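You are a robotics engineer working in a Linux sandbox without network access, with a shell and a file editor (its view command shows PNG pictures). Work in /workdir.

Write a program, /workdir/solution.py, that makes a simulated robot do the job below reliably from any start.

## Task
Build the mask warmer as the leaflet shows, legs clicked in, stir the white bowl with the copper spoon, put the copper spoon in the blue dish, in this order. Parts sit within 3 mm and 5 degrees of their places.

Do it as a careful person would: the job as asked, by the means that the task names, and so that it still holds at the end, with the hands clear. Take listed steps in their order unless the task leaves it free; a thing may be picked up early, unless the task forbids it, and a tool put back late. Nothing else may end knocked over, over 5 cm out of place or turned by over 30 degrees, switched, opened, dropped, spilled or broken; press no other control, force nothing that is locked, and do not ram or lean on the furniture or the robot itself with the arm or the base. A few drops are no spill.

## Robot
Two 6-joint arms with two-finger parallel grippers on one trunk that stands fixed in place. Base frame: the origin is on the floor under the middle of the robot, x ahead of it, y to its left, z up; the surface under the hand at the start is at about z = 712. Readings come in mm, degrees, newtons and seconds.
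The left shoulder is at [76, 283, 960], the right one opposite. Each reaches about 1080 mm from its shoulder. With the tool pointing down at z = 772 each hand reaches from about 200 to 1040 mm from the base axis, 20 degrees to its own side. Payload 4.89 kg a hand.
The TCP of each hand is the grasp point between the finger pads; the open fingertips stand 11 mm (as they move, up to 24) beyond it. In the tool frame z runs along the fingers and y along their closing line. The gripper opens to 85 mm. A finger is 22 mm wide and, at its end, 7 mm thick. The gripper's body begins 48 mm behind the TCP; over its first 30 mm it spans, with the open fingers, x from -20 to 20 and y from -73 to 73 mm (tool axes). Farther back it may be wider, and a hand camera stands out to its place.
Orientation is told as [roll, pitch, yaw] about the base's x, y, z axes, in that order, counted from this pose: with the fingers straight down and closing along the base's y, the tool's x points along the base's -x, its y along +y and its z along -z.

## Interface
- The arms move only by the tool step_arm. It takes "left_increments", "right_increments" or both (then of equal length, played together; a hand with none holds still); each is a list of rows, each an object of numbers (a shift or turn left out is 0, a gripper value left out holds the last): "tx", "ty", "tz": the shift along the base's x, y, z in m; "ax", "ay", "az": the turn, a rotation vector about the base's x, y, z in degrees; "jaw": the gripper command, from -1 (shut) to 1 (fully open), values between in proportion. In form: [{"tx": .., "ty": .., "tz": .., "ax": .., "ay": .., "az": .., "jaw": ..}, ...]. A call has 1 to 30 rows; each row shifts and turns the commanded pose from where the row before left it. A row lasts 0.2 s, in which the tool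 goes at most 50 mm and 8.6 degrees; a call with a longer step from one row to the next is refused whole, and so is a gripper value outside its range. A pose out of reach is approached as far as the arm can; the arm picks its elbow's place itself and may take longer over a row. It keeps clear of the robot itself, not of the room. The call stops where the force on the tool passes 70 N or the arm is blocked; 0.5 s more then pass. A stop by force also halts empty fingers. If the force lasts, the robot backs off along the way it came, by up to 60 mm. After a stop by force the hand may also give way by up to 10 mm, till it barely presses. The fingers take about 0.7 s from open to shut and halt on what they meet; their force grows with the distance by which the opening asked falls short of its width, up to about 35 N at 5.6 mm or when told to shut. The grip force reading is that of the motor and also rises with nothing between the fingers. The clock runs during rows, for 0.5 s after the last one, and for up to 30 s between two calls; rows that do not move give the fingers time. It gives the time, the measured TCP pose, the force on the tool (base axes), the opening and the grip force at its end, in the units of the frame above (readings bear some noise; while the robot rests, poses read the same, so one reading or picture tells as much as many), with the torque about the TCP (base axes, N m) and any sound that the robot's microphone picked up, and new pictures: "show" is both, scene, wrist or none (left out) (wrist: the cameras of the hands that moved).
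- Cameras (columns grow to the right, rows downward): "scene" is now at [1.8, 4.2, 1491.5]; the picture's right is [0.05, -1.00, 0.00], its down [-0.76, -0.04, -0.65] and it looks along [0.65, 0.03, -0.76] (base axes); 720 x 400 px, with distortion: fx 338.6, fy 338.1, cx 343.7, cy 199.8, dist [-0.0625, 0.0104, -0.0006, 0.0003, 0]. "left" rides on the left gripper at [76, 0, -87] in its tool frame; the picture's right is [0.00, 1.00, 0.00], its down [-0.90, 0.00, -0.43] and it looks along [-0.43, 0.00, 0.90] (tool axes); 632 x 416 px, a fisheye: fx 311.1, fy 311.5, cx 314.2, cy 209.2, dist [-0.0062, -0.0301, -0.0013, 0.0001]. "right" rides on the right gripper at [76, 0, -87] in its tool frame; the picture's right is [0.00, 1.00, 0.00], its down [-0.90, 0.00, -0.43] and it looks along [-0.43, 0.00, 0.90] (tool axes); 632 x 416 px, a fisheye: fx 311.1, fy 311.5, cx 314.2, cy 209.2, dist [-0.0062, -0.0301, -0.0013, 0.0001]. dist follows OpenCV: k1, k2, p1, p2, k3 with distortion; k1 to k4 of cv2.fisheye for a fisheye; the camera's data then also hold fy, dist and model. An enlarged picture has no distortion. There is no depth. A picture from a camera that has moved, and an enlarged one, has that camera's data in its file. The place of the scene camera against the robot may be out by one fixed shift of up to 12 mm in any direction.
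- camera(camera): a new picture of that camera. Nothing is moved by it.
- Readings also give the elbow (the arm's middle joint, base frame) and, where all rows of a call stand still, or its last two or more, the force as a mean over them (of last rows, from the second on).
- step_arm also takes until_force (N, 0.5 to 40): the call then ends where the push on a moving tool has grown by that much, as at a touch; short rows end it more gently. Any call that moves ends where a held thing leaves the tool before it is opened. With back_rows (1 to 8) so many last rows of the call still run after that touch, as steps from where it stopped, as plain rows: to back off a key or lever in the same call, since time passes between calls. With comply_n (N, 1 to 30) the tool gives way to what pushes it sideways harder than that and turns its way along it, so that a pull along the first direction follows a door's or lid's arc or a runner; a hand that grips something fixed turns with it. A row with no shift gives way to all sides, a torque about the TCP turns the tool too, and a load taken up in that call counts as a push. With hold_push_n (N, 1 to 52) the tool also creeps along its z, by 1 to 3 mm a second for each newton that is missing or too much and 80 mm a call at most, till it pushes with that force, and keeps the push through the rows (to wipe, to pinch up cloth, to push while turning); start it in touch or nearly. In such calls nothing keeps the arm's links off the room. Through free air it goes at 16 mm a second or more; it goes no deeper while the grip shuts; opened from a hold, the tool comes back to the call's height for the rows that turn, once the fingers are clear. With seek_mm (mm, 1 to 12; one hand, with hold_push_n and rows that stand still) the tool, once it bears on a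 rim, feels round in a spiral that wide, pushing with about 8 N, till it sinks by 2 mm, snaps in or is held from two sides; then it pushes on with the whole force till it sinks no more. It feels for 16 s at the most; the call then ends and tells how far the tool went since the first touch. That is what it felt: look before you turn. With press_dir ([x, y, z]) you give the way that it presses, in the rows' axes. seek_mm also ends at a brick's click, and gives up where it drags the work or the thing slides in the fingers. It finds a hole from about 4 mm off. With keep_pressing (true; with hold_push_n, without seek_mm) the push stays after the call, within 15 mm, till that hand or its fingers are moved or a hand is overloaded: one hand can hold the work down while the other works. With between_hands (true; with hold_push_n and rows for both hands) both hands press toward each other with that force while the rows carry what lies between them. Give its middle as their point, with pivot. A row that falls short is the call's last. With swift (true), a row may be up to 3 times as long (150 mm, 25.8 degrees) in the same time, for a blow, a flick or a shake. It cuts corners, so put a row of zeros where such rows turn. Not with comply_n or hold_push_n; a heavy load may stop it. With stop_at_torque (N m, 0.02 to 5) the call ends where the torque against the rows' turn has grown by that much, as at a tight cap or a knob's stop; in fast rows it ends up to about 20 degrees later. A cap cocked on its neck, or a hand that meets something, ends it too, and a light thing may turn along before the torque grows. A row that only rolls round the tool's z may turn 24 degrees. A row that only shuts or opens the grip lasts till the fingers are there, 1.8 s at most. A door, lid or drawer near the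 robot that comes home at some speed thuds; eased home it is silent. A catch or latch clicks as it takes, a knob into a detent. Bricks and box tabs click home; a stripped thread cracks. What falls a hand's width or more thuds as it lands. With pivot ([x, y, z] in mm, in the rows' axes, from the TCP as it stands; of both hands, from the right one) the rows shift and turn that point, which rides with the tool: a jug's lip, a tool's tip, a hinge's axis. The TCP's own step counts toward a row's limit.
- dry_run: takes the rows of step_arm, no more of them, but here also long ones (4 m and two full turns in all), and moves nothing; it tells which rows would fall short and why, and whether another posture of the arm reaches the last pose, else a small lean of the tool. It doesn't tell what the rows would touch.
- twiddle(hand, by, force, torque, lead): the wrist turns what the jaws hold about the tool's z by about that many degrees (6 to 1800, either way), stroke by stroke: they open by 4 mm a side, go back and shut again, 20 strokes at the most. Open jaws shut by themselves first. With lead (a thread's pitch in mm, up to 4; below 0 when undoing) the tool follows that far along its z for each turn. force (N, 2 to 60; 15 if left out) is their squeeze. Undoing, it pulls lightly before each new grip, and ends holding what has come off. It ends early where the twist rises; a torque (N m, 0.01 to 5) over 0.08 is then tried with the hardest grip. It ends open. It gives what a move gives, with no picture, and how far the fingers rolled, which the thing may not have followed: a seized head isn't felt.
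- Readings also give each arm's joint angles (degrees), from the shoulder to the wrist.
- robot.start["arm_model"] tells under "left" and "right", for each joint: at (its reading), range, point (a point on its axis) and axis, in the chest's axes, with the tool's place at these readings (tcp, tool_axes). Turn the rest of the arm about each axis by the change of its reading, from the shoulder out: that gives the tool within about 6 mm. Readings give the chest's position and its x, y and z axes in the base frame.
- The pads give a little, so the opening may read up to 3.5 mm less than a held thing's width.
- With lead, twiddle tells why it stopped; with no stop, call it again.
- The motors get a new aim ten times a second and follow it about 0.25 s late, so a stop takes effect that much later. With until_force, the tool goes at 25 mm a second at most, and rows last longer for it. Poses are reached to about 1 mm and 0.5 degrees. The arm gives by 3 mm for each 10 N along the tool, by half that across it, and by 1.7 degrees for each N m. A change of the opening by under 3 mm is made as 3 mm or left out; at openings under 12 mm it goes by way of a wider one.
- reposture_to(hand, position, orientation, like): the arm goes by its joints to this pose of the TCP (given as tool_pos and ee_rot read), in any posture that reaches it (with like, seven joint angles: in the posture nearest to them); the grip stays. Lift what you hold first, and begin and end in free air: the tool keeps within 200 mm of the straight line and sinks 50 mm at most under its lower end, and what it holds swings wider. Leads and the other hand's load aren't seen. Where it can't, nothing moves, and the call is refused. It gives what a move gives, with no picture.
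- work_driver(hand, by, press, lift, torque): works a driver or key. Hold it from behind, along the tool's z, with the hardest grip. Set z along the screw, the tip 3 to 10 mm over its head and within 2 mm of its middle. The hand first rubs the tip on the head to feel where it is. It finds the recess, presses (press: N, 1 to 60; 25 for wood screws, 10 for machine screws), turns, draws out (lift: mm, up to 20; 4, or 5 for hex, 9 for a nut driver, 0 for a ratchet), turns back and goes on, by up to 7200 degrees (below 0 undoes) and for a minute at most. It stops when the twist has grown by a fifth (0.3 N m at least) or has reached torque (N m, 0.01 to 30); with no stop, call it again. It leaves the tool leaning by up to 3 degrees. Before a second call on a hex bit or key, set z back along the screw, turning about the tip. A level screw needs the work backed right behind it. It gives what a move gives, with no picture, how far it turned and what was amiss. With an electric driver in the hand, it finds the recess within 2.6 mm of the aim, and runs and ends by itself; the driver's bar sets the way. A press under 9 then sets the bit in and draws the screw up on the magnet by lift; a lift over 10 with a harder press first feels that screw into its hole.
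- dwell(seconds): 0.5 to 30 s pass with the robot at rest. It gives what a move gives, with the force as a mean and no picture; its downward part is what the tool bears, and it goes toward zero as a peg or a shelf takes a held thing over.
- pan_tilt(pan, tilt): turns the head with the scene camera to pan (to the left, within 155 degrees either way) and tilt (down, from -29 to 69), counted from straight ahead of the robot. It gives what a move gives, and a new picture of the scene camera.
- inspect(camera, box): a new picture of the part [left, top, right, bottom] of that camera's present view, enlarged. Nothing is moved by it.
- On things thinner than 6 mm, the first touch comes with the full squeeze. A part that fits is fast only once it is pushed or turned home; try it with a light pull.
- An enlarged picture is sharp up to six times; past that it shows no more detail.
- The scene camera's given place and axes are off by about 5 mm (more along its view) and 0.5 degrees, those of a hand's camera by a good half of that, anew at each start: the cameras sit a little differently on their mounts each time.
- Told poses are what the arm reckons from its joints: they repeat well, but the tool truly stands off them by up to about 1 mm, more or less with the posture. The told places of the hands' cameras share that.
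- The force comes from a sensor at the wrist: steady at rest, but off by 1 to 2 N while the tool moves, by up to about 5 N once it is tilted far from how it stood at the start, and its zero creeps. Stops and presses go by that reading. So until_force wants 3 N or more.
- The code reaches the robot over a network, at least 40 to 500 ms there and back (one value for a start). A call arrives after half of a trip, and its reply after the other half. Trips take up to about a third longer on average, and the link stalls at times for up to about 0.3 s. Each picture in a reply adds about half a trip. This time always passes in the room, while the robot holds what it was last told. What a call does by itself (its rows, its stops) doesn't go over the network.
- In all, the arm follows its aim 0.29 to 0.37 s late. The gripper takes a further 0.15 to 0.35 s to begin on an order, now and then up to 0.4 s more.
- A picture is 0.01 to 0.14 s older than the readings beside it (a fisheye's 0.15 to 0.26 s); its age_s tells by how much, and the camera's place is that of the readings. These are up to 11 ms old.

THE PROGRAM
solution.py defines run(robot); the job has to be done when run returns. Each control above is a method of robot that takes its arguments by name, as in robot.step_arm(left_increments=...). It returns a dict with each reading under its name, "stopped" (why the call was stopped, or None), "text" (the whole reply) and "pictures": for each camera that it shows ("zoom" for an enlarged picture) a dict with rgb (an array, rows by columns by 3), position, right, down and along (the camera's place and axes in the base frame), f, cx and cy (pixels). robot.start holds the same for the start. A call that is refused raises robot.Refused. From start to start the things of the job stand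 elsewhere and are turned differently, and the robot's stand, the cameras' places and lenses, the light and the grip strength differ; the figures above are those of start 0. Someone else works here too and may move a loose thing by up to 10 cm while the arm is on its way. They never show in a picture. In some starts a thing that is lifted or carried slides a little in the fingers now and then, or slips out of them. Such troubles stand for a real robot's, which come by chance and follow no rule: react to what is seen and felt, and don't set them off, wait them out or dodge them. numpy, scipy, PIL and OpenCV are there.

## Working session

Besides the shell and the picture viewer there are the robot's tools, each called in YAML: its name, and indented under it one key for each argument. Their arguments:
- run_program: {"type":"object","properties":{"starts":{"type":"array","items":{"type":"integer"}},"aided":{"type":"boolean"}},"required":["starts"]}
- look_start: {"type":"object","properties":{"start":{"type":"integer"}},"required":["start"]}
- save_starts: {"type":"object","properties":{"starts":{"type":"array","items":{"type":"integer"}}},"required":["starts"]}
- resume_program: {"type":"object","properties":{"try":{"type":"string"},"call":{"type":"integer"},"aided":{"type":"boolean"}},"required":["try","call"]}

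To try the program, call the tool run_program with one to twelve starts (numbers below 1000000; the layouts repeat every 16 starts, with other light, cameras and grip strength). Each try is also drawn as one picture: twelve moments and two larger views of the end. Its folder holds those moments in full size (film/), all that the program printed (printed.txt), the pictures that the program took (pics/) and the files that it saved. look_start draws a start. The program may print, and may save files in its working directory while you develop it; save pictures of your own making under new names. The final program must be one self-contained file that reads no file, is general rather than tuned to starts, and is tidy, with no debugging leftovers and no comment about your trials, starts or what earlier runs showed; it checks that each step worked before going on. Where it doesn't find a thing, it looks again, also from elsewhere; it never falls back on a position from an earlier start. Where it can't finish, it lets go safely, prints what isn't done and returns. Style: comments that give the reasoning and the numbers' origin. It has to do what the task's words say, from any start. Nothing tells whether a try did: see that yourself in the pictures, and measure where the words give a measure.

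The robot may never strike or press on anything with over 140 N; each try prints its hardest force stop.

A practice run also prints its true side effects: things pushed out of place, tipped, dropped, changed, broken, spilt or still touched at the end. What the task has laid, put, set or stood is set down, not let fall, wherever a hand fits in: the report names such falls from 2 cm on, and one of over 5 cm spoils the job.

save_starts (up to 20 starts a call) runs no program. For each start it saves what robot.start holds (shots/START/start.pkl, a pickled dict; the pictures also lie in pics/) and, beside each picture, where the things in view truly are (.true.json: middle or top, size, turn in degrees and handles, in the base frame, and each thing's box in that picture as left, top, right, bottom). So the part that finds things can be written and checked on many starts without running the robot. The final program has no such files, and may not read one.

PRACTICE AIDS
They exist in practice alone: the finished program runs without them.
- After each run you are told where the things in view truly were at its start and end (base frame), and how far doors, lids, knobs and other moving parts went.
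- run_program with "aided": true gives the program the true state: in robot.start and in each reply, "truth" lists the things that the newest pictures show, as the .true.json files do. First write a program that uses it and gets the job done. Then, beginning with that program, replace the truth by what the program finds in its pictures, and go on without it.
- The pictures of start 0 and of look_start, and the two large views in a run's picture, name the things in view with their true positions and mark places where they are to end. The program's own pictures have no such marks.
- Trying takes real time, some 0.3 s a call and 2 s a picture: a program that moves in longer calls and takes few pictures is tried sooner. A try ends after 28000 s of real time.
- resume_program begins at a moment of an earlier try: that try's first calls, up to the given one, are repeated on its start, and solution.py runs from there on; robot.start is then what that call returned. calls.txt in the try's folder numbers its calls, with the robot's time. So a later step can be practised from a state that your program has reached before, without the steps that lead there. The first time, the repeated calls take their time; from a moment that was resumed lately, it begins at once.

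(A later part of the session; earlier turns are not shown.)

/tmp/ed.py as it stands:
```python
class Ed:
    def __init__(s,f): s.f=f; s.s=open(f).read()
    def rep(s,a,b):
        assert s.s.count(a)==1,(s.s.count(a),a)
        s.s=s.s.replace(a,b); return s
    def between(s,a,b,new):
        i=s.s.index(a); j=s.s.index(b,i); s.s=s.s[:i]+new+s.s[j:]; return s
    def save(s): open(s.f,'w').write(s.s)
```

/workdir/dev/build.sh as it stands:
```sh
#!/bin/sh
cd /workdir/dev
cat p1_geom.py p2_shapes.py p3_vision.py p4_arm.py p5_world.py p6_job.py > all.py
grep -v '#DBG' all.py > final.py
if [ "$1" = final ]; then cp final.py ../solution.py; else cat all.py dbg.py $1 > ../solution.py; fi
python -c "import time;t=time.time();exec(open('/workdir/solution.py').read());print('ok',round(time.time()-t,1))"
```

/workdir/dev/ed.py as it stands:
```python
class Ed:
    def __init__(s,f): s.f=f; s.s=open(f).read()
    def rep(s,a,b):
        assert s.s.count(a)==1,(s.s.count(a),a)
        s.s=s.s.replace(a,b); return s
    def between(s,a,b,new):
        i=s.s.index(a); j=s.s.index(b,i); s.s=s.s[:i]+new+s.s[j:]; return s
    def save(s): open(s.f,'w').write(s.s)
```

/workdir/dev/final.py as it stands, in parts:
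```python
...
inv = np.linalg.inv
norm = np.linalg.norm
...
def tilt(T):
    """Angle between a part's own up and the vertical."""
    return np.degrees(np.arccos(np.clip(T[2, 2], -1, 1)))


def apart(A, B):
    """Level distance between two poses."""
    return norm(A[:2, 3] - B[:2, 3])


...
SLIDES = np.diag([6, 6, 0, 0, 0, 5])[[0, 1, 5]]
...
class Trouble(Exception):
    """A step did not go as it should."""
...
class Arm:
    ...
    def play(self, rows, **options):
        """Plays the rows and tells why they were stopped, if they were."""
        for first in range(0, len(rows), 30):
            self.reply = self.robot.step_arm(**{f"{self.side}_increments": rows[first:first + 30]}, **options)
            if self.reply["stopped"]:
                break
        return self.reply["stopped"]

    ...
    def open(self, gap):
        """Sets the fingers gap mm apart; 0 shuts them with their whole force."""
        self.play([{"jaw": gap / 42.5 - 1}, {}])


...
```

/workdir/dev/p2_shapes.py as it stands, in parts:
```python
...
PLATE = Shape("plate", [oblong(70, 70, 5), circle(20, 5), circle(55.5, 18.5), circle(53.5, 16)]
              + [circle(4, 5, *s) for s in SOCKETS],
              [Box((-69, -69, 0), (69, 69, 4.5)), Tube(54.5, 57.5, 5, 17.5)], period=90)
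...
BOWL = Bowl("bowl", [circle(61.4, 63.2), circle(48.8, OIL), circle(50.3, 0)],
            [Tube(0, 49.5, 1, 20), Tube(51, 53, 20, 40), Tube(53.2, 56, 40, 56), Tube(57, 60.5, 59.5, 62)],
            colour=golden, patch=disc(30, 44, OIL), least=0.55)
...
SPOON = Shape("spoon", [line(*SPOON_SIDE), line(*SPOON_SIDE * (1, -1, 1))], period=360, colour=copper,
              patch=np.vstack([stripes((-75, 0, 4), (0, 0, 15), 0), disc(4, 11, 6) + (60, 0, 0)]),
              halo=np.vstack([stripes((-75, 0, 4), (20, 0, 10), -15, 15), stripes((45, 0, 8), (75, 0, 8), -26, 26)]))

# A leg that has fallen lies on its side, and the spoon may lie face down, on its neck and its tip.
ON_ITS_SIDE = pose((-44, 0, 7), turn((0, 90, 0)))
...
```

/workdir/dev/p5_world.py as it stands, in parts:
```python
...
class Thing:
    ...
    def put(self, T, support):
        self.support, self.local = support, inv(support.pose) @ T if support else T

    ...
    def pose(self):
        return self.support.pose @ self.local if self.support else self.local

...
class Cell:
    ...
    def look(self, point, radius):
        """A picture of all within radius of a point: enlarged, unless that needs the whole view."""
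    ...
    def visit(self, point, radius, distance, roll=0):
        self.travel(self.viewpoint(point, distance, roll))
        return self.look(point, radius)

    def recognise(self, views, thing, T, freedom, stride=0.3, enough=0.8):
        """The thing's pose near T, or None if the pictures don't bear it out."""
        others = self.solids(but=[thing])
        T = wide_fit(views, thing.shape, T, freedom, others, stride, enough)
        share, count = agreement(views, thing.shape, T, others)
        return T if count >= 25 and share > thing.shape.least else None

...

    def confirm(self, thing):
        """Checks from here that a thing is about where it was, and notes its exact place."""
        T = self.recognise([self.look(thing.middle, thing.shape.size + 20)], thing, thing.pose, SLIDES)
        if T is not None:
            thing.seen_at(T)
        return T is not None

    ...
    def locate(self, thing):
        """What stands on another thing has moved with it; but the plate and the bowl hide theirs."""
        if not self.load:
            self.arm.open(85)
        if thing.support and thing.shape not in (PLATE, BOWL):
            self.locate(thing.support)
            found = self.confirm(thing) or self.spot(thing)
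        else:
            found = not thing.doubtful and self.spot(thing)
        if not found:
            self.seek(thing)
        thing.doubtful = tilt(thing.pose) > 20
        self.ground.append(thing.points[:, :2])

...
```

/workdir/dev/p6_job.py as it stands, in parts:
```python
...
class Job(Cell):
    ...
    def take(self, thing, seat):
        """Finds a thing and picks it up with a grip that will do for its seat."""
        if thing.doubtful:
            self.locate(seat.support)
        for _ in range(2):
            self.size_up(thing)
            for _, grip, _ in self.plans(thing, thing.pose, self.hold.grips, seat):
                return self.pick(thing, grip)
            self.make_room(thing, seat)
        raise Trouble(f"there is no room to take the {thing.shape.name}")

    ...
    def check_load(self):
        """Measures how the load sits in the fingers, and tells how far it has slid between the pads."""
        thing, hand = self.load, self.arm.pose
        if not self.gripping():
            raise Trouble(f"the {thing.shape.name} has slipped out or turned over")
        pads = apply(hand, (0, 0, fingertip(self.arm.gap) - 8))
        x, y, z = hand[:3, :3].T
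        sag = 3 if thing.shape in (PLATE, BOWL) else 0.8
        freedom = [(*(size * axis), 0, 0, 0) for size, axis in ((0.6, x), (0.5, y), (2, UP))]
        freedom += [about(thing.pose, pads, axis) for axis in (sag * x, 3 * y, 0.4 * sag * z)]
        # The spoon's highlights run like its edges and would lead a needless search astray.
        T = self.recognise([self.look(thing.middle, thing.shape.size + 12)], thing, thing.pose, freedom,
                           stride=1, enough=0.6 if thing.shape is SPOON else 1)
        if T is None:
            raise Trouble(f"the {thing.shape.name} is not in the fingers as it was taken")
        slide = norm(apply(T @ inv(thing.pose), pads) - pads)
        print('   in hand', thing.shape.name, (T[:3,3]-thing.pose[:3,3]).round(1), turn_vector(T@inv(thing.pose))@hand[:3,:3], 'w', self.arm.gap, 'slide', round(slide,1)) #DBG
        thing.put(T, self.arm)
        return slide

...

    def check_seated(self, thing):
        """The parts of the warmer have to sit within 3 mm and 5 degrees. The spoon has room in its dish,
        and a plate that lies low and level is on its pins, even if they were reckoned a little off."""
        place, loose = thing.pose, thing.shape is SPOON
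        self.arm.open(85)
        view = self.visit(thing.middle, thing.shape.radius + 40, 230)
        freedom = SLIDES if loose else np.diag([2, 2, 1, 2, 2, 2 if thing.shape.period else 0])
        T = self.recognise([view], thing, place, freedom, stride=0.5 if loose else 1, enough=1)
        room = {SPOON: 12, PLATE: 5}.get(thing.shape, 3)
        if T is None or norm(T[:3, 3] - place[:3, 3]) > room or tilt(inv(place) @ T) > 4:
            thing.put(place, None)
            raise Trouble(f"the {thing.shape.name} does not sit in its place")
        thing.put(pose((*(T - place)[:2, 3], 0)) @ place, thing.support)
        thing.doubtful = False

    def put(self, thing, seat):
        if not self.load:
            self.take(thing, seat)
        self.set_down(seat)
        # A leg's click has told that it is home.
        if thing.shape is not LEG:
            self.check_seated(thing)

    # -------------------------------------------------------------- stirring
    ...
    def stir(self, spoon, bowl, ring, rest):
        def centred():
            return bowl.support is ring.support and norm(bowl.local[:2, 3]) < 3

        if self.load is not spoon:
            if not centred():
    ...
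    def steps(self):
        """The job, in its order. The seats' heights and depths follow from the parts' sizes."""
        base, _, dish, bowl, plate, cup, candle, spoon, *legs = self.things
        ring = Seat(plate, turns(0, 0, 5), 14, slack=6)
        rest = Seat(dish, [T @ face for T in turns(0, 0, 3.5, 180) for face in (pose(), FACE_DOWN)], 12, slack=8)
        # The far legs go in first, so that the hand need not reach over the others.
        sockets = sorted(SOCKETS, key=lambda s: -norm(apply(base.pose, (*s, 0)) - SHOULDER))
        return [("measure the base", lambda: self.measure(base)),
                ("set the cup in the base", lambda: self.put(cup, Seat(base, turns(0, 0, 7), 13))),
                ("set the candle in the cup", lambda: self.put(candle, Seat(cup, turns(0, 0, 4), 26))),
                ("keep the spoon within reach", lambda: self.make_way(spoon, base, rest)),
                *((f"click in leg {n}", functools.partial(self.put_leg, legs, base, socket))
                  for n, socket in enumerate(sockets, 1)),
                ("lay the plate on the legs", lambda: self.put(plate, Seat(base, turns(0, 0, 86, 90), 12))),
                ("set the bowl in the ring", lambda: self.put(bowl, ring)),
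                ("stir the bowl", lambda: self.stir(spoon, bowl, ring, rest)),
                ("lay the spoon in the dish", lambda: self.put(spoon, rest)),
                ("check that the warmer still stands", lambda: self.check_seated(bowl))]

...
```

```bash
cd /workdir/dev; python - <<'EOF'
from ed import Ed
e=Ed('/workdir/dev/p6_job.py')
s=open('/workdir/dev/p6_job.py').read()
a=s.index('    def check_seated(self, thing):'); b=s.index('    def put(self, thing, seat):')
s=s[:a]+'''    def check_seated(self, thing, support):
        """The parts of the warmer have to sit within 3 mm and 5 degrees. The spoon has room in its dish,
        and a plate that lies low and level is on its pins, even if they were reckoned a little off."""
        shape, place = thing.shape, thing.pose
        self.arm.open(85)
        view = self.visit(thing.middle, shape.radius + 40, 230)
        freedom = SLIDES if shape is SPOON else np.diag([2, 2, 1, 2, 2, 2 if shape.period else 0])
        T = self.recognise([view], thing, place, freedom, stride=0.5 if shape is SPOON else 1, enough=1)
        if shape is BOWL:
            # It has nearly 3 mm of play. Measured in one picture, it and the plate share the camera's error.
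            self.confirm(support, view)
        room = {SPOON: 12, PLATE: 5}.get(shape, 3)
        if T is None or max(apart(T, support.pose), abs(T - place)[2, 3]) > room or tilt(inv(place) @ T) > 4:
            thing.put(place, None)
            raise Trouble(f"the {shape.name} does not sit in its place")
        thing.put(pose((*T[:2, 3], place[2, 3]), place[:3, :3]), support)
        thing.doubtful = False

'''+s[b:]
open('/workdir/dev/p6_job.py','w').write(s)
Ed('/workdir/dev/p6_job.py').rep('''            self.check_seated(thing)
''','''            self.check_seated(thing, seat.support)
''').rep('lambda: self.check_seated(bowl))]','lambda: self.check_seated(bowl, plate))]').rep('''        if thing.doubtful:
            self.locate(seat.support)
''','''        if thing.doubtful and thing.shape not in BROAD:
            self.locate(seat.support)
''').rep('sag = 3 if thing.shape in (PLATE, BOWL) else 0.8','sag = 3 if thing.shape in BROAD else 0.8').rep('''        def centred():
            return bowl.support is ring.support and norm(bowl.local[:2, 3]) < 3
''','''        def centred():
            """Within the ring's play, and a millimetre for the error of a far picture."""
            return bowl.support is ring.support and norm(bowl.local[:2, 3]) < 3.7
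''').save()
Ed('/workdir/dev/p5_world.py').rep('''    def confirm(self, thing):
        """Checks from here that a thing is about where it was, and notes its exact place."""
        T = self.recognise([self.look(thing.middle, thing.shape.size + 20)], thing, thing.pose, SLIDES)
''','''    def confirm(self, thing, view=None):
        """Checks from here that a thing is about where it was, and notes its exact place."""
        T = self.recognise([view or self.look(thing.middle, thing.shape.size + 20)], thing, thing.pose, SLIDES)
''').rep('''        """What stands on another thing has moved with it; but the plate and the bowl hide theirs."""
''','''        """What stands on another thing has moved with it, so that is looked for first, if it can be seen."""
''').rep('thing.shape not in (PLATE, BOWL):','thing.shape not in BROAD:').save()
Ed('/workdir/dev/p2_shapes.py').rep('''# A leg that has fallen lies''','''# These two hide what they stand on, and they sag in the fingers, which can take them only by a side.
BROAD = (PLATE, BOWL)
# A leg that has fallen lies''').save()
EOF
./build.sh; ./lg.sh 052 69 26 80 170 | grep -v borne_out | head -40
```

```text
ok 0.4
[97s c27] #6 confirm cup ok (398.7,-49.2,712.0 y-0.0 t0.0) d=[1.2 0.2 0. ] r=[ 0. 0. -0.] ag=0.93/198 col=0.75
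[102s c29] creep (False, ([ 0.2, -0.1, -0.4]), [0.2, -0.3, -0.8], '')
[102s c30] #7 confirm cup ok (398.8,-49.1,712.0 y0.0 t0.0) d=[0.1 0.1 0. ] r=[0. 0. 0.] ag=0.96/198 col=0.73
[106s c31] [398.9, -49.3, 749.1] w 47.6 g 33.4 F [0.1, -0.4, -0.5] []
[109s c33] #8 check_load cup ok (399.6,-48.2,741.7 y-0.0 t0.2) d=[0.7 0.5 0. ] r=[-0.2 0. -0. ] ag=0.94/180 col=0.68
 in hand cup [0.7 0.5 0. ] [ 0.2 -0.1 0. ] w 47.6 slide 0.9
[109s c33] bring [-26. 598. -4.]
[114s c34] [618.5, -6.7, 801.7] w 23.0 g 1.5 F [0.7, -0.1, -1.1] ['stopped in row 12 (left hand): the held thing left the tool; the commanded pose is now the measured one
[114s c34] TROUBLE stopped in row 12 (left hand): the held thing left the tool; the commanded pose is now the measured one
Trouble (set the cup in the base): stopped in row 12 (left hand): the held thing left the tool; the commanded pose is now the measured one
[115s c35] [618.5, -7.1, 802.0] w 0.0 g 20.5 F [0.4, 0.3, -0.4] []
[123s c39] #9 spot base ok (627.6,-5.6,712.0 y45.0 t0.0) d=[ 0.5 -0.7 0. ] r=[0. 0. 0.7] ag=0.96/355 col=0.87
 ranked cup 1 [(0.58, '(568.6,-7.9,727.0 y0.0 t0.0)'), (0.52, '(578.1,-12.9,727.0 y0.0 t0.0)'), (0.48, '(584.2,-16.0,727.0 y-0.0 t0.0)')]
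 ranked cup 1 [(0.74, '(577.7,-16.4,727.0 y-4.3 t0.0)'), (0.72, '(578.1,-14.9,731.2 y-0.0 t0.5)'), (0.71, '(577.8,-16.4,727.0 y5.0 t0.0)')]
 ranked cup 2 [(0.66, '(578.6,-8.1,727.0 y0.0 t0.0)'), (0.64, '(574.1,-8.4,727.0 y-0.0 t0.0)'), (0.61, '(582.0,-15.4,727.0 y1.4 t0.0)')]
[150s c48] seek ('cup', '(578.6,-8.1,727.0 y0.0 t0.0)')
[150s c48] pick ('cup', '(578.6,-8.1,727.0 y0.0 t0.0)', ([-28., 561., -2.]), [[0.0, 0.0, -1.0], [0.0, 0.0, 37.2]], 'camx', np.float64(-0.9))
[166s c51] #20 confirm cup ok (579.6,-13.0,727.0 y0.1 t0.0) d=[ 1. -4.9 0. ] r=[0. 0. 0.1] ag=0.80/161 col=0.59
[171s c53] creep (False, ([-0.2, -0.6, -0.5]), [-0.1, -0.4, -0.1], '')
[171s c54] #21 confirm cup ok (580.1,-13.3,727.0 y-0.0 t0.0) d=[ 0.5 -0.3 0. ] r=[ 0. 0. -0.] ag=0.75/161 col=0.63
[175s c55] [579.4, -13.6, 763.8] w 46.8 g 34.1 F [0.7, -0.4, 0.2] []
[178s c57] #22 check_load cup ok (581.0,-13.4,761.8 y0.0 t0.6) d=[1.2 0.2 4.9] r=[-0.3 -0.5 0. ] ag=0.98/155 col=0.55
 in hand cup [1.2 0.2 4.9] [-0. -0.6 -0. ] w 46.8 slide 5.0
[178s c57] bring [-26. 599. -4.]
[183s c59] #23 confirm base ok (628.2,-5.0,712.0 y45.0 t0.0) d=[0.6 0.5 0. ] r=[ 0. 0. -0.1] ag=0.92/232 col=0.80
[183s c60] #24 check_load cup ok (627.5,-5.9,747.6 y0.0 t0.3) d=[-0.3 -0. 0.4] r=[-0. 0.2 0. ] ag=0.99/154 col=0.55
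 in hand cup [-0.3 -0. 0.4] [0.1 0.1 0. ] w 46.8 slide 0.5
[188s c62] line_up [-0.7 -0.3 17.9]
[191s c63] creep (True, ([ 0.1, 0. , 12.2]), [1.3, -0.8, 0.1], '(627.6,-5.3,728.2 y0.0 t0.2)')
[191s c64] #25 check_load cup ok (627.4,-5.1,728.3 y0.0 t0.7) d=[-0.2 0.2 0.1] r=[0.2 0.5 0. ] ag=0.96/121 col=0.55
 in hand cup [-0.2 0.2 0.1] [ 0.1 0.5 -0. ] w 46.8 slide 0.2
[198s c65] [627.7, -4.9, 753.6] w 46.8 g 33.8 F [0.4, 0.3, 0.9] ['the left tool went since the first touch: [0.8, 0.9, -6.1]', 'stopped in row 6 (left hand): it sank and 
[198s c65] TROUBLE the cup did not go into its place
Trouble (set the cup in the base): the cup did not go into its place
[199s c66] [627.8, -4.9, 753.6] w 46.8 g 33.7 F [0.1, 0.1, -0.1] []
[202s c67] bring [-26. 597. -4.]
[204s c69] #26 confirm base ok (628.3,-4.8,712.0 y45.0 t0.0) d=[0.1 0.2 0. ] r=[0. 0. 0.] ag=0.95/233 col=0.82
[204s c70] #27 check_load cup ok (628.1,-4.6,746.9 y0.0 t0.5) d=[ 0.2 -0.1 -0.3] r=[-0.2 -0.3 -0. ] ag=0.97/157 col=0.55
 in hand cup [ 0.2 -0.1 -0.3] [-0. -0.4 0. ] w 46.8 slide 0.3
[210s c72] line_up [ 0.8 -0. 18.4]
```

```bash
cd /workdir/dev; ls; wc -l p*.py dbg.py; cat build.sh; cat sum.sh
```

```text
all.py
ba.py
ba2.py
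ba3.py
ba4.py
blob.py
build.sh
dbg.py
e.py
e1.py
e2.py
e3.py
e4.py
e5.py
ed.py
ex.sh
fade.py
final.py
fixes.pkl
geo.pkl
geo.py
h.py
kin.py
layouts.json
lg.sh
lib0.py
mkstage.py
mont.py
obs.py
ov.py
p1_geom.py
p2.bak
p2_shapes.py
p3.bak
p3_vision.py
p4_arm.py
p5.bak
p5_world.py
p6.bak
p6_job.py
probe2.py
probe_stir.py
recs.py
s1.py
s2.py
st.py
stage.py
sum.sh
t1.py
t10.py
t11.py
t12.py
t13.py
t14.py
t15.py
t16.py
t17.py
t18.py
t19.py
t2.py
t3.py
t4.py
t5.py
t6.py
t7.py
t8.py
t9.py
util.py
vt.py
   74 p1_geom.py
  231 p2_shapes.py
  236 p3_vision.py
  124 p4_arm.py
  313 p5_world.py
  505 p6_job.py
   13 probe2.py
   20 probe_stir.py
   77 dbg.py
 1593 total
#!/bin/sh
cd /workdir/dev
cat p1_geom.py p2_shapes.py p3_vision.py p4_arm.py p5_world.py p6_job.py > all.py
grep -v '#DBG' all.py > final.py
if [ "$1" = final ]; then cp final.py ../solution.py; else cat all.py dbg.py $1 > ../solution.py; fi
python -c "import time;t=time.time();exec(open('/workdir/solution.py').read());print('ok',round(time.time()-t,1))"
#!/bin/sh
# sum.sh run : specks and seeks per start
for d in /workdir/runs/$1_start*; do echo ${d##*start} $(grep -h specks $d/log.txt | sed 's/specks//') seeks $(grep -c "since the first touch" $d/log.txt) $(grep -c thud $d/log.txt)thud; done
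```

```bash
cd /workdir/dev; cat p6_job.py
```

```text
# ------------------------------------------------------------------ grips

def pinch(point, yaw, lean, width, depth=0.0):
    """The hand with the middle of its pads, depth behind the fingertips, over a point. It is raised
    with the lean, so that the lowest corner of the open fingertips is at that point's height."""
    R = tool(yaw, lean)
    tip = np.add(point, abs(R[2, :2]) @ (11, 16) * UP) + depth * (R[:, 2] - R[2, 2] * UP)
    return pose(tip - fingertip(width) * R[:, 2], R)


class Hold:
    """How a part is taken that lies in the pose rest: the opening that shows it is held, the opening
    to come and go with, and the hand's poses, each with a cost. The spare ones only do for moving
    it elsewhere. With feel, the fingertips go down till they touch."""

    def __init__(self, width, gap, grips, spare=(), feel=False, rest=pose()):
        self.width, self.gap, self.feel, self.rest = width, gap, feel, rest
        self.grips, self.spare = ([(cost, inv(rest) @ grip) for cost, grip in some] for some in (grips, spare))


YAWS = range(0, 360, 15)


def round_hold(width, height):
    """Across an upright cylinder, with the fingertips at this height."""
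    return Hold(width, width + 24, [((lean / 12) ** 2, pinch((0, 0, height), yaw, (0, lean), width, 8))
                                    for yaw in YAWS for lean in (0, -10, 10, -20, 20, -30)])


def wall_pinch(radius, z, yaw, lean, depth=0.0):
    """Astride a round wall, on the side of the hand's y that the radius's sign gives."""
    return pinch(turn(yaw * UP) @ (0, radius, z), yaw, lean, 5, depth)


def spoon_hold(rest):
    """By the edges of its handle, where that is wide enough not to roll over. Fingers that point
    toward the spoon's bowl leave less to turn for stirring, and the camera is best on that side,
    where it sees the tip. Close beside the warmer the hand has to lean far to clear the plate."""
    grips = [(cost + (side / 7) ** 2 + ((24 - lean) / 6) ** 2, pinch((-50, 0, 0), yaw, (side, way * lean), 12, 6))
             for cost, yaw, way in ((0, 180, 1), (3, 0, -1)) for side in (-5, 0, 5) for lean in range(0, 37, 6)]
    spare = [((x + 50) / 4 + side ** 2 / 9 + (lean / 20) ** 2, pinch((x, 0, 0), yaw, (side, lean), 12, 6))
             for x in (-50, -30) for yaw in (0, 180) for side in (-5, 0, 5) for lean in range(-30, 61, 10)]
    return Hold(12, 23, grips, spare, feel=True, rest=rest)


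HOLDS = {
    # The fingertips end 3 mm over the base once the cup is in its recess, which is 13 mm deep.
    CUP: round_hold(48, 16),
    # Likewise over the cup's rim, which is 26 mm over its floor.
    CANDLE: round_hold(38, 28.5),
    # Low enough for the whole pad to lie on the leg.
    LEG: round_hold(14, 42),
    # By its ring, away from the corners, where the pins come through. The ring is only 13 mm high,
    # so the fingertips stand on the plate and help to keep it level. It has 16 facets, and the corner
    # between two should lie on the deep side of a leaning pad: that makes the 6 degrees.
    PLATE: Hold(5, 20, [((lean / 10) ** 2, wall_pinch(55.7 * side, 5, yaw + 6 * side * np.sign(lean), (0, lean), 6))
                        for yaw in np.arange(0, 360, 22.5) if yaw % 90 != 45
                        for side in (-1, 1) for lean in range(-21, 22, 7)], feel=True),
    # By its wall, 24 mm deep. The wall and the lip flare by 13 degrees; with the fingers at that
    # slant the bowl hangs level.
    BOWL: Hold(7, 30, [((lean / 8) ** 2, wall_pinch(53.5 * side, 37.5, yaw, (-13 * side, lean)))
                       for yaw in YAWS for side in (-1, 1) for lean in (0, -10, 10)]),
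    SPOON: spoon_hold(pose()),
}
HOLDS_WHEN_FALLEN = {
    # From over its top end, half way to level, so that the hand leans as much again to stand it up.
    LEG: Hold(14, 28, [(x * x / 50 + ((abs(lean) - 45) / 10) ** 2, pinch((6 + x, 0, 0), yaw, (0, lean), 14, 10))
                       for x in (-10, 0, 10) for yaw, lean in ((0, 55), (0, 45), (0, 35), (180, -35))],
              [(x * x / 50 + (side / 7) ** 2 + (lean / 20) ** 2, pinch((x, 0, 0), yaw, (side, lean), 14, 10))
               for x in (-20, 0, 20) for yaw in (0, 180) for side in (-10, 0, 10) for lean in range(-30, 46, 15)],
              feel=True, rest=ON_ITS_SIDE),
    SPOON: spoon_hold(FACE_DOWN),
}


def strain(T):
    """What a pose of the hand costs. With the last joint near 0 the camera is on the robot's
    side, away from the leaflet. Reach is best kept to spare, also for coming down from above."""
    _, span, roll = posture(raised(T, 90))
    return (roll / 70) ** 2 + (max(0, span - 765) / 15) ** 2 if span < 807 and within_reach(T, 10) else np.inf


class Seat:
    """Where a part belongs: the poses that it may have on another thing (None for the table), into
    which it sinks by depth. Within slack of the bottom it may be let go."""

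    def __init__(self, support, poses, depth=0, slack=3):
        self.support, self.poses, self.depth, self.slack = support, poses, depth, slack

    def place(self, local):
        return self.support.pose @ local if self.support else local


def turns(x, y, z, step=15):
    return [flat(x, y, z, yaw) for yaw in range(0, 360, step)]


# ------------------------------------------------------------------ the job

# Empty fingers shut to nothing; the thinnest thing that they can hold is the spoon's handle, 2 mm.
EMPTY = 1.0


class Job(Cell):
    def __init__(self, robot):
        super().__init__(robot)
        self.hold, self.origin, self.mishaps = None, None, 0

    # -------------------------------------------------------------- taking

    def plans(self, thing, start, grips, seat, planned=()):
        """The ways to bring a thing from start to a seat, the easiest first: the cost, one of the
        grips, and the thing's pose on the seat."""
        gap = self.hold.gap

        @functools.cache
        def free(index):
            return thing is self.load or self.clear(start @ grips[index][1], gap, [thing, thing.support], planned)

        costs = [cost + (0 if thing is self.load else strain(start @ grip)) for cost, grip in grips]
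        ways = [(cost + strain(seat.place(local) @ grips[index][1]), index, local)
                for index, cost in enumerate(costs) if cost < np.inf for local in seat.poses]
        for cost, index, local in sorted(ways, key=lambda way: way[0]):
            grip = grips[index][1]
            if cost < np.inf and free(index) and self.clear(seat.place(local) @ grip, gap, [thing, seat.support]):
                yield cost, grip, local

    def vacancies(self, thing):
        """Poses in which a thing could lie as it does now, between the places where things have been
        found to stand and at least 20 mm from all others; those with the most room first."""
        ground = Delaunay(np.vstack(self.ground))
        others = KDTree(np.vstack([t.points[:, :2] for t in self.things if t is not thing]))
        rooms = []
        for x, y in itertools.product(*map(np.arange, ground.min_bound, ground.max_bound, (30, 30))):
            for T in turns(x, y, self.table, 30):
                points = apply(T @ self.hold.rest, thing.shape.points[::4])
                if ground.find_simplex(points[:, :2]).min() >= 0:
                    rooms.append((others.query(points[:, :2])[0].min(), T @ self.hold.rest))
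        return (T for room, T in sorted(rooms, key=lambda room: -room[0])
                if room > 20 and not self.covered([thing.shape.middle(T)], 200, [thing]))

    def make_room(self, thing, seat, planned=()):
        """Moves a thing that can't be seated from how it lies to where it can, if there is a way."""
        places = [(cost, T) for T in itertools.islice(self.vacancies(thing), 80)
                  for cost, _, _ in itertools.islice(self.plans(thing, T, self.hold.grips, seat, planned), 1)]
        aside = Seat(None, [T for _, T in sorted(places, key=lambda place: place[0])[:25]])
        for _, grip, place in self.plans(thing, thing.pose, self.hold.grips + self.hold.spare, aside):
            self.pick(thing, grip)
            return self.lay_down(place, None)

    def size_up(self, thing):
        self.locate(thing)
        self.hold = (HOLDS if tilt(thing.pose) < 50 else HOLDS_WHEN_FALLEN).get(thing.shape, HOLDS[thing.shape])

    def take(self, thing, seat):
        """Finds a thing and picks it up with a grip that will do for its seat."""
        if thing.doubtful and thing.shape not in BROAD:
            self.locate(seat.support)
        for _ in range(2):
            self.size_up(thing)
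            for _, grip, _ in self.plans(thing, thing.pose, self.hold.grips, seat):
                return self.pick(thing, grip)
            self.make_room(thing, seat)
        raise Trouble(f"there is no room to take the {thing.shape.name}")

    def make_way(self, spoon, base, rest):
        """A spoon that lies where the finished warmer would keep the hand from it is moved beforehand."""
        if self.load:
            self.lay_down(*self.origin)
        warmer = [(base.pose, WARMER)]
        self.size_up(spoon)
        if not any(self.plans(spoon, spoon.pose, self.hold.grips, rest, warmer)):
            for thing in self.things:
                if thing is not spoon and not thing.support:
                    self.locate(thing)
            self.make_room(spoon, rest, warmer)

    def pick(self, thing, grip):
        arm, hold = self.arm, self.hold
        arm.open(hold.gap)
        lift = thing.top + 15 - apply(thing.pose @ grip, hand_points(hold.gap))[:, 2].min()
        self.travel(raised(thing.pose @ grip, lift))
        if not self.confirm(thing):
            raise Trouble(f"the {thing.shape.name} is no longer there")
        thing.doubtful = True
        goal = thing.pose @ grip
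        arm.move(raised(goal, lift))
        if not arm.creep(raised(goal, 4 if hold.feel else 0), 4, 7) and hold.feel:
            arm.creep(raised(goal, -4), 1.5, 3.5)
        if not -5 < arm.pose[2, 3] - goal[2, 3] < 3:
            raise Trouble(f"the fingers did not get down around the {thing.shape.name}")
        if not self.confirm(thing) or apart(thing.pose @ grip, arm.pose) > 3:
            raise Trouble(f"the {thing.shape.name} is not between the fingers")
        arm.open(0)
        if not self.gripping():
            arm.open(hold.gap)
            raise Trouble(f"the fingers did not shut on the {thing.shape.name}")
        self.origin, self.mishaps = (thing.pose, thing.support), 0
        thing.put(thing.pose, arm)
        # Shutting has drawn it to the middle between the pads.
        thing.local[1, 3] = inv(grip)[1, 3]
        self.lift(30)

    def lift(self, height):
        """A load that slips on the way up may be left hanging by its rim, and would fall on the way.
        So one that has slid by half the depth of the shallowest grip goes straight back down."""
        self.arm.move(raised(self.arm.pose, height), 6)
        try:
            if self.check_load() > 5:
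                raise Trouble(f"the {self.load.shape.name} has slid down in the fingers")
        except Trouble:
            if self.arm.gap > EMPTY:
                self.arm.creep(raised(self.arm.pose, -height), 3, 4)
            self.let_go(*self.origin)
            raise

    def gripping(self):
        """The pads give, so the opening may read up to 3.5 mm short."""
        return -3.5 < self.arm.gap - self.hold.width < 4

    def check_load(self):
        """Measures how the load sits in the fingers, and tells how far it has slid between the pads."""
        thing, hand = self.load, self.arm.pose
        if not self.gripping():
            raise Trouble(f"the {thing.shape.name} has slipped out or turned over")
        pads = apply(hand, (0, 0, fingertip(self.arm.gap) - 8))
        x, y, z = hand[:3, :3].T
        sag = 3 if thing.shape in BROAD else 0.8
        freedom = [(*(size * axis), 0, 0, 0) for size, axis in ((0.6, x), (0.5, y), (2, UP))]
        freedom += [about(thing.pose, pads, axis) for axis in (sag * x, 3 * y, 0.4 * sag * z)]
        # The spoon's highlights run like its edges and would lead a needless search astray.
        T = self.recognise([self.look(thing.middle, thing.shape.size + 12)], thing, thing.pose, freedom,
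                           stride=1, enough=0.6 if thing.shape is SPOON else 1)
        if T is None:
            raise Trouble(f"the {thing.shape.name} is not in the fingers as it was taken")
        slide = norm(apply(T @ inv(thing.pose), pads) - pads)
        print('   in hand', thing.shape.name, (T[:3,3]-thing.pose[:3,3]).round(1), turn_vector(T@inv(thing.pose))@hand[:3,:3], 'w', self.arm.gap, 'slide', round(slide,1)) #DBG
        thing.put(T, self.arm)
        return slide

    # -------------------------------------------------------------- putting

    def seating(self, seat):
        """The way round in which the load is easiest to seat."""
        for _, _, local in self.plans(self.load, self.load.pose, [(0, inv(self.load.local))], seat):
            return local
        raise Trouble(f"there is no room to put the {self.load.shape.name}")

    def bring(self, seat, local):
        """Carries the load over a pose on its seat, 15 mm above all that stands there, and measures
        both from there. It is brought again if it has turned by more degrees than the seat has slack."""
        for _ in range(4):
            place = seat.place(local)
            top = max(t.top for t in self.things if t is not self.load and apart(t.pose, place) < 80)
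            lift = top + 15 - apply(place, self.load.shape.points)[:, 2].min()
            self.travel(raised(place @ inv(self.load.local), lift))
            if not self.confirm(seat.support):
                self.locate(seat.support)
                continue
            self.check_load()
            if norm(turn_vector(self.load.pose @ inv(seat.place(local)))) < seat.slack:
                return
        raise Trouble(f"the {self.load.shape.name} could not be brought over its place")

    def line_up(self, place, above):
        """Brings the load exactly over a place. The arm's aim goes in steps of a millimetre and
        half a degree, so what the first move leaves is made up in whole millimetres."""
        arm = self.arm
        arm.move(raised(place @ inv(self.load.local), above), 12)
        miss = np.round(0.9 * (place - self.load.pose)[:2, 3])
        if miss.any():
            arm.move(pose((*miss, 0)) @ arm.pose)

    def click_in(self, place):
        """Pushes a leg home. A light push first sinks a foot that is in its hole, which is 11 mm
        deep. Only one that stays high gets the spiral, which from inside would drag the base about."""
        arm = self.arm
        clicked = arm.push(12)
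        if not clicked and self.load.pose[2, 3] - place[2, 3] > 6:
            arm.ease_off()
            clicked = arm.push(30, seek_mm=4)
        for force in (30, 42):
            if not clicked and self.load.pose[2, 3] - place[2, 3] < 6:
                clicked = arm.push(force)
        arm.ease_off()
        if not clicked:
            raise Trouble("the leg did not click")

    def let_go(self, T, support):
        thing = self.load
        self.arm.open(self.hold.gap)
        thing.put(T, support)
        self.arm.move(raised(self.arm.pose, 45), 20)

    def lay_down(self, T, support):
        """Sets the load down by feel."""
        goal = T @ inv(self.load.local)
        self.travel(raised(goal, 40))
        self.arm.creep(raised(goal, -15), 2, 4)
        self.let_go(T, support)

    def set_down(self, seat):
        arm, thing = self.arm, self.load
        local = self.seating(seat)
        self.bring(seat, local)
        place = seat.place(local)
        self.line_up(place, seat.depth + 5)
        arm.creep(raised(arm.pose, place[2, 3] - thing.pose[2, 3] - 3), 2, 4)

        def high():
            return thing.pose[2, 3] - place[2, 3] > seat.slack

        if thing.shape is LEG:
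            self.click_in(place)
        elif high():
            # It may only have slid down in the fingers.
            self.check_load()
            if high():
                arm.push(8, seek_mm=4)
                arm.ease_off()
            if high():
                raise Trouble(f"the {thing.shape.name} did not go into its place")
        self.let_go(place, seat.support)

    def check_seated(self, thing, support):
        """The parts of the warmer have to sit within 3 mm and 5 degrees. The spoon has room in its dish,
        and a plate that lies low and level is on its pins, even if they were reckoned a little off."""
        shape, place = thing.shape, thing.pose
        self.arm.open(85)
        view = self.visit(thing.middle, shape.radius + 40, 230)
        freedom = SLIDES if shape is SPOON else np.diag([2, 2, 1, 2, 2, 2 if shape.period else 0])
        T = self.recognise([view], thing, place, freedom, stride=0.5 if shape is SPOON else 1, enough=1)
        if shape is BOWL:
            # It has nearly 3 mm of play. Measured in one picture, it and the plate share the camera's error.
            self.confirm(support, view)
        room = {SPOON: 12, PLATE: 5}.get(shape, 3)
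        if T is None or max(apart(T, support.pose), abs(T - place)[2, 3]) > room or tilt(inv(place) @ T) > 4:
            thing.put(place, None)
            raise Trouble(f"the {shape.name} does not sit in its place")
        thing.put(pose((*T[:2, 3], place[2, 3]), place[:3, :3]), support)
        thing.doubtful = False

    def put(self, thing, seat):
        if not self.load:
            self.take(thing, seat)
        self.set_down(seat)
        # A leg's click has told that it is home.
        if thing.shape is not LEG:
            self.check_seated(thing, seat.support)

    # -------------------------------------------------------------- stirring

    def over_oil(self, bowl, roll):
        """Measures the bowl, with the camera looking down past the spoon."""
        for _ in range(3):
            self.travel(self.viewpoint(bowl.middle, 280, roll))
            if self.confirm(bowl):
                return
            self.locate(bowl)
        raise Trouble("the bowl was not seen from above")

    def specks(self, bowl):
        """The share of the oil's middle that is taken up by pale drops that are not mixed in.
        A drop is 0.8 bluer, in logarithms, than the oil around it and under 21 mm wide."""
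        middle = apply(bowl.pose, (0, 0, OIL))
        view = self.look(middle, 70)
        pickle.dump(dict(picture=view.picture,camera=view.camera,hand=self.arm.pose,gap=self.arm.gap,bowl=bowl.pose,spoon=self.load.pose),open(f'oil{self.robot._c}.pkl','wb')) #DBG
        ticks = np.arange(-40.0, 41)
        grid = np.stack([*np.meshgrid(ticks, ticks), np.zeros((81, 81))], -1)
        pale = sample(view.logs, view.project(middle + grid)) @ np.float32([-1, 0, 1])
        drops = cv2.morphologyEx(pale, cv2.MORPH_TOPHAT, cv2.getStructuringElement(cv2.MORPH_ELLIPSE, (21, 21)))
        return np.mean(drops[norm(grid, axis=2) < 28] > 0.25)

    def go_round(self, spoon, bowl, widest):
        # Nearly upright, all of the spoon goes round the bowl's middle. Its tip is 4 mm over the
        # bowl's floor, which is 6.5 mm thick, so that it doesn't drag and turn in the fingers.
        upright = pose((3, 0, 10.5), turn((0, 82, 0))) @ pose(-apply(self.hold.rest, SPOON_SIDE[-1])) @ self.hold.rest
        middle = bowl.pose @ self.seating(Seat(bowl, [T @ upright for T in turns(0, 0, 0)])) @ inv(spoon.local)
        self.travel(raised(middle, 75))
        if self.arm.creep(middle, 4, 4):
            raise Trouble("the spoon did not get down into the bowl")
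        # The oil mixes only where the spoon passes several times, so the 20 rounds widen from the middle.
        for done in np.arange(1, 241).reshape(10, 24) / 12:
            radii = np.interp(done, (0, 0.5, 11, 19.5, 20), (0, 10, widest, widest, 0))
            if self.gripping():
                self.arm.follow([pose(turn(360 * n * UP) @ (r, 0, 0)) @ middle for r, n in zip(radii, done)])
        self.arm.move(raised(middle, 75), 12)

    def mixed(self, bowl):
        """A lamp's reflection looks like a drop, but not from every side."""
        for roll in (0, 50):
            self.over_oil(bowl, roll)
            print('   specks after', round(self.specks(bowl), 3), 'w', self.arm.gap, bowl.local[:2,3].round(1)) #DBG
            if self.specks(bowl) < 0.02:
                return True
        return False

    def stir(self, spoon, bowl, ring, rest):
        def centred():
            """Within the ring's play, and a millimetre for the error of a far picture."""
            return bowl.support is ring.support and norm(bowl.local[:2, 3]) < 3.7

        if self.load is not spoon:
            if not centred():
                self.put(bowl, ring)
            self.locate(rest.support)
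            self.take(spoon, rest)
        self.over_oil(bowl, 0)
        print('   specks before', round(self.specks(bowl), 3), bowl.local[:2,3].round(1)) #DBG
        # The bowl is 50 mm in radius and the spoon 33 mm wide, which leaves 33 mm to go round in.
        for widest in (25, 29):
            self.check_load()
            self.go_round(spoon, bowl, widest)
            if self.mixed(bowl) and centred():
                return
            if not centred():
                break
        # The spoon may not sit in the fingers as it is reckoned to, so it is taken anew.
        self.lay_down(*self.origin)
        raise Trouble("the oil is not mixed yet" if centred() else "the bowl has shifted in its ring")

    # -------------------------------------------------------------- the steps

    def survey(self):
        Arm(self.robot, "right").move(pose(PARK["right"], tool(-30)))
        overview = self.overview()
        self.things = []
        for shape in (BASE, BLOCK, DISH, BOWL, PLATE, CUP, CANDLE, SPOON):
            self.things.append(Thing(shape, self.guesses(overview, shape)[0]))
        block = self.things[1]
        self.things += [Thing(LEG, block.pose @ flat(*slot, 9), block) for slot in SLOTS]

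    def measure(self, base):
        self.locate(base)
        self.feel_table(base)
        self.calibrate(base)

    def recover(self):
        """Gets the hand back into free air after a trouble. A grip that has failed twice is given up."""
        self.arm.ease_off()
        if self.load:
            self.arm.open(0)
        if self.load and self.arm.gap < EMPTY:
            self.load.put(flat(*self.load.middle[:2], self.table), None)
        self.arm.move(raised(self.arm.pose, np.clip(self.safe_height(self.arm.pose) - self.arm.pose[2, 3], 0, 100)), 10)
        self.mishaps += 1
        if self.load and self.mishaps >= 2:
            self.lay_down(*self.origin)

    def attempt(self, task, step):
        """Tries a step till it works, and tells whether it did."""
        for tries in range(7):
            try:
                if tries:
                    self.recover()
                step()
                return True
            except (Trouble, self.robot.Refused) as trouble:
                print(f"Trouble ({task}): {trouble}")
        return False

    def put_leg(self, legs, base, socket):
        """Fills a socket: with a leg that has fallen, if there is one, or else with the nearest."""
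        if not any(leg.support is base and norm(leg.local[:2, 3] - socket) < 20 for leg in legs):
            leg = self.load or min((leg for leg in legs if leg.support is not base),
                                   key=lambda leg: (leg.support is not None, norm(leg.pose[:3, 3] - SHOULDER)))
            self.put(leg, Seat(base, turns(*socket, 9.5), 11))

    def steps(self):
        """The job, in its order. The seats' heights and depths follow from the parts' sizes."""
        base, _, dish, bowl, plate, cup, candle, spoon, *legs = self.things
        ring = Seat(plate, turns(0, 0, 5), 14, slack=6)
        rest = Seat(dish, [T @ face for T in turns(0, 0, 3.5, 180) for face in (pose(), FACE_DOWN)], 12, slack=8)
        # The far legs go in first, so that the hand need not reach over the others.
        sockets = sorted(SOCKETS, key=lambda s: -norm(apply(base.pose, (*s, 0)) - SHOULDER))
        return [("measure the base", lambda: self.measure(base)),
                ("set the cup in the base", lambda: self.put(cup, Seat(base, turns(0, 0, 7), 13))),
                ("set the candle in the cup", lambda: self.put(candle, Seat(cup, turns(0, 0, 4), 26))),
                ("keep the spoon within reach", lambda: self.make_way(spoon, base, rest)),
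                *((f"click in leg {n}", functools.partial(self.put_leg, legs, base, socket))
                  for n, socket in enumerate(sockets, 1)),
                ("lay the plate on the legs", lambda: self.put(plate, Seat(base, turns(0, 0, 86, 90), 12))),
                ("set the bowl in the ring", lambda: self.put(bowl, ring)),
                ("stir the bowl", lambda: self.stir(spoon, bowl, ring, rest)),
                ("lay the spoon in the dish", lambda: self.put(spoon, rest)),
                ("check that the warmer still stands", lambda: self.check_seated(bowl, plate))]

    def withdraw(self):
        if self.load:
            self.lay_down(*self.origin)
        self.travel(pose(PARK["left"], tool(0)))


def run(robot):
    job = Job(robot)
    if not job.attempt("survey the table", job.survey):
        print("Not done: the whole job.")
        return
    steps = job.steps()
    while steps and job.attempt(*steps[0]):
        steps.pop(0)
    job.attempt("take the hand away", job.withdraw)
    print("Not done: " + "; ".join(task for task, _ in steps) + "." if steps else "The job is done.")
```

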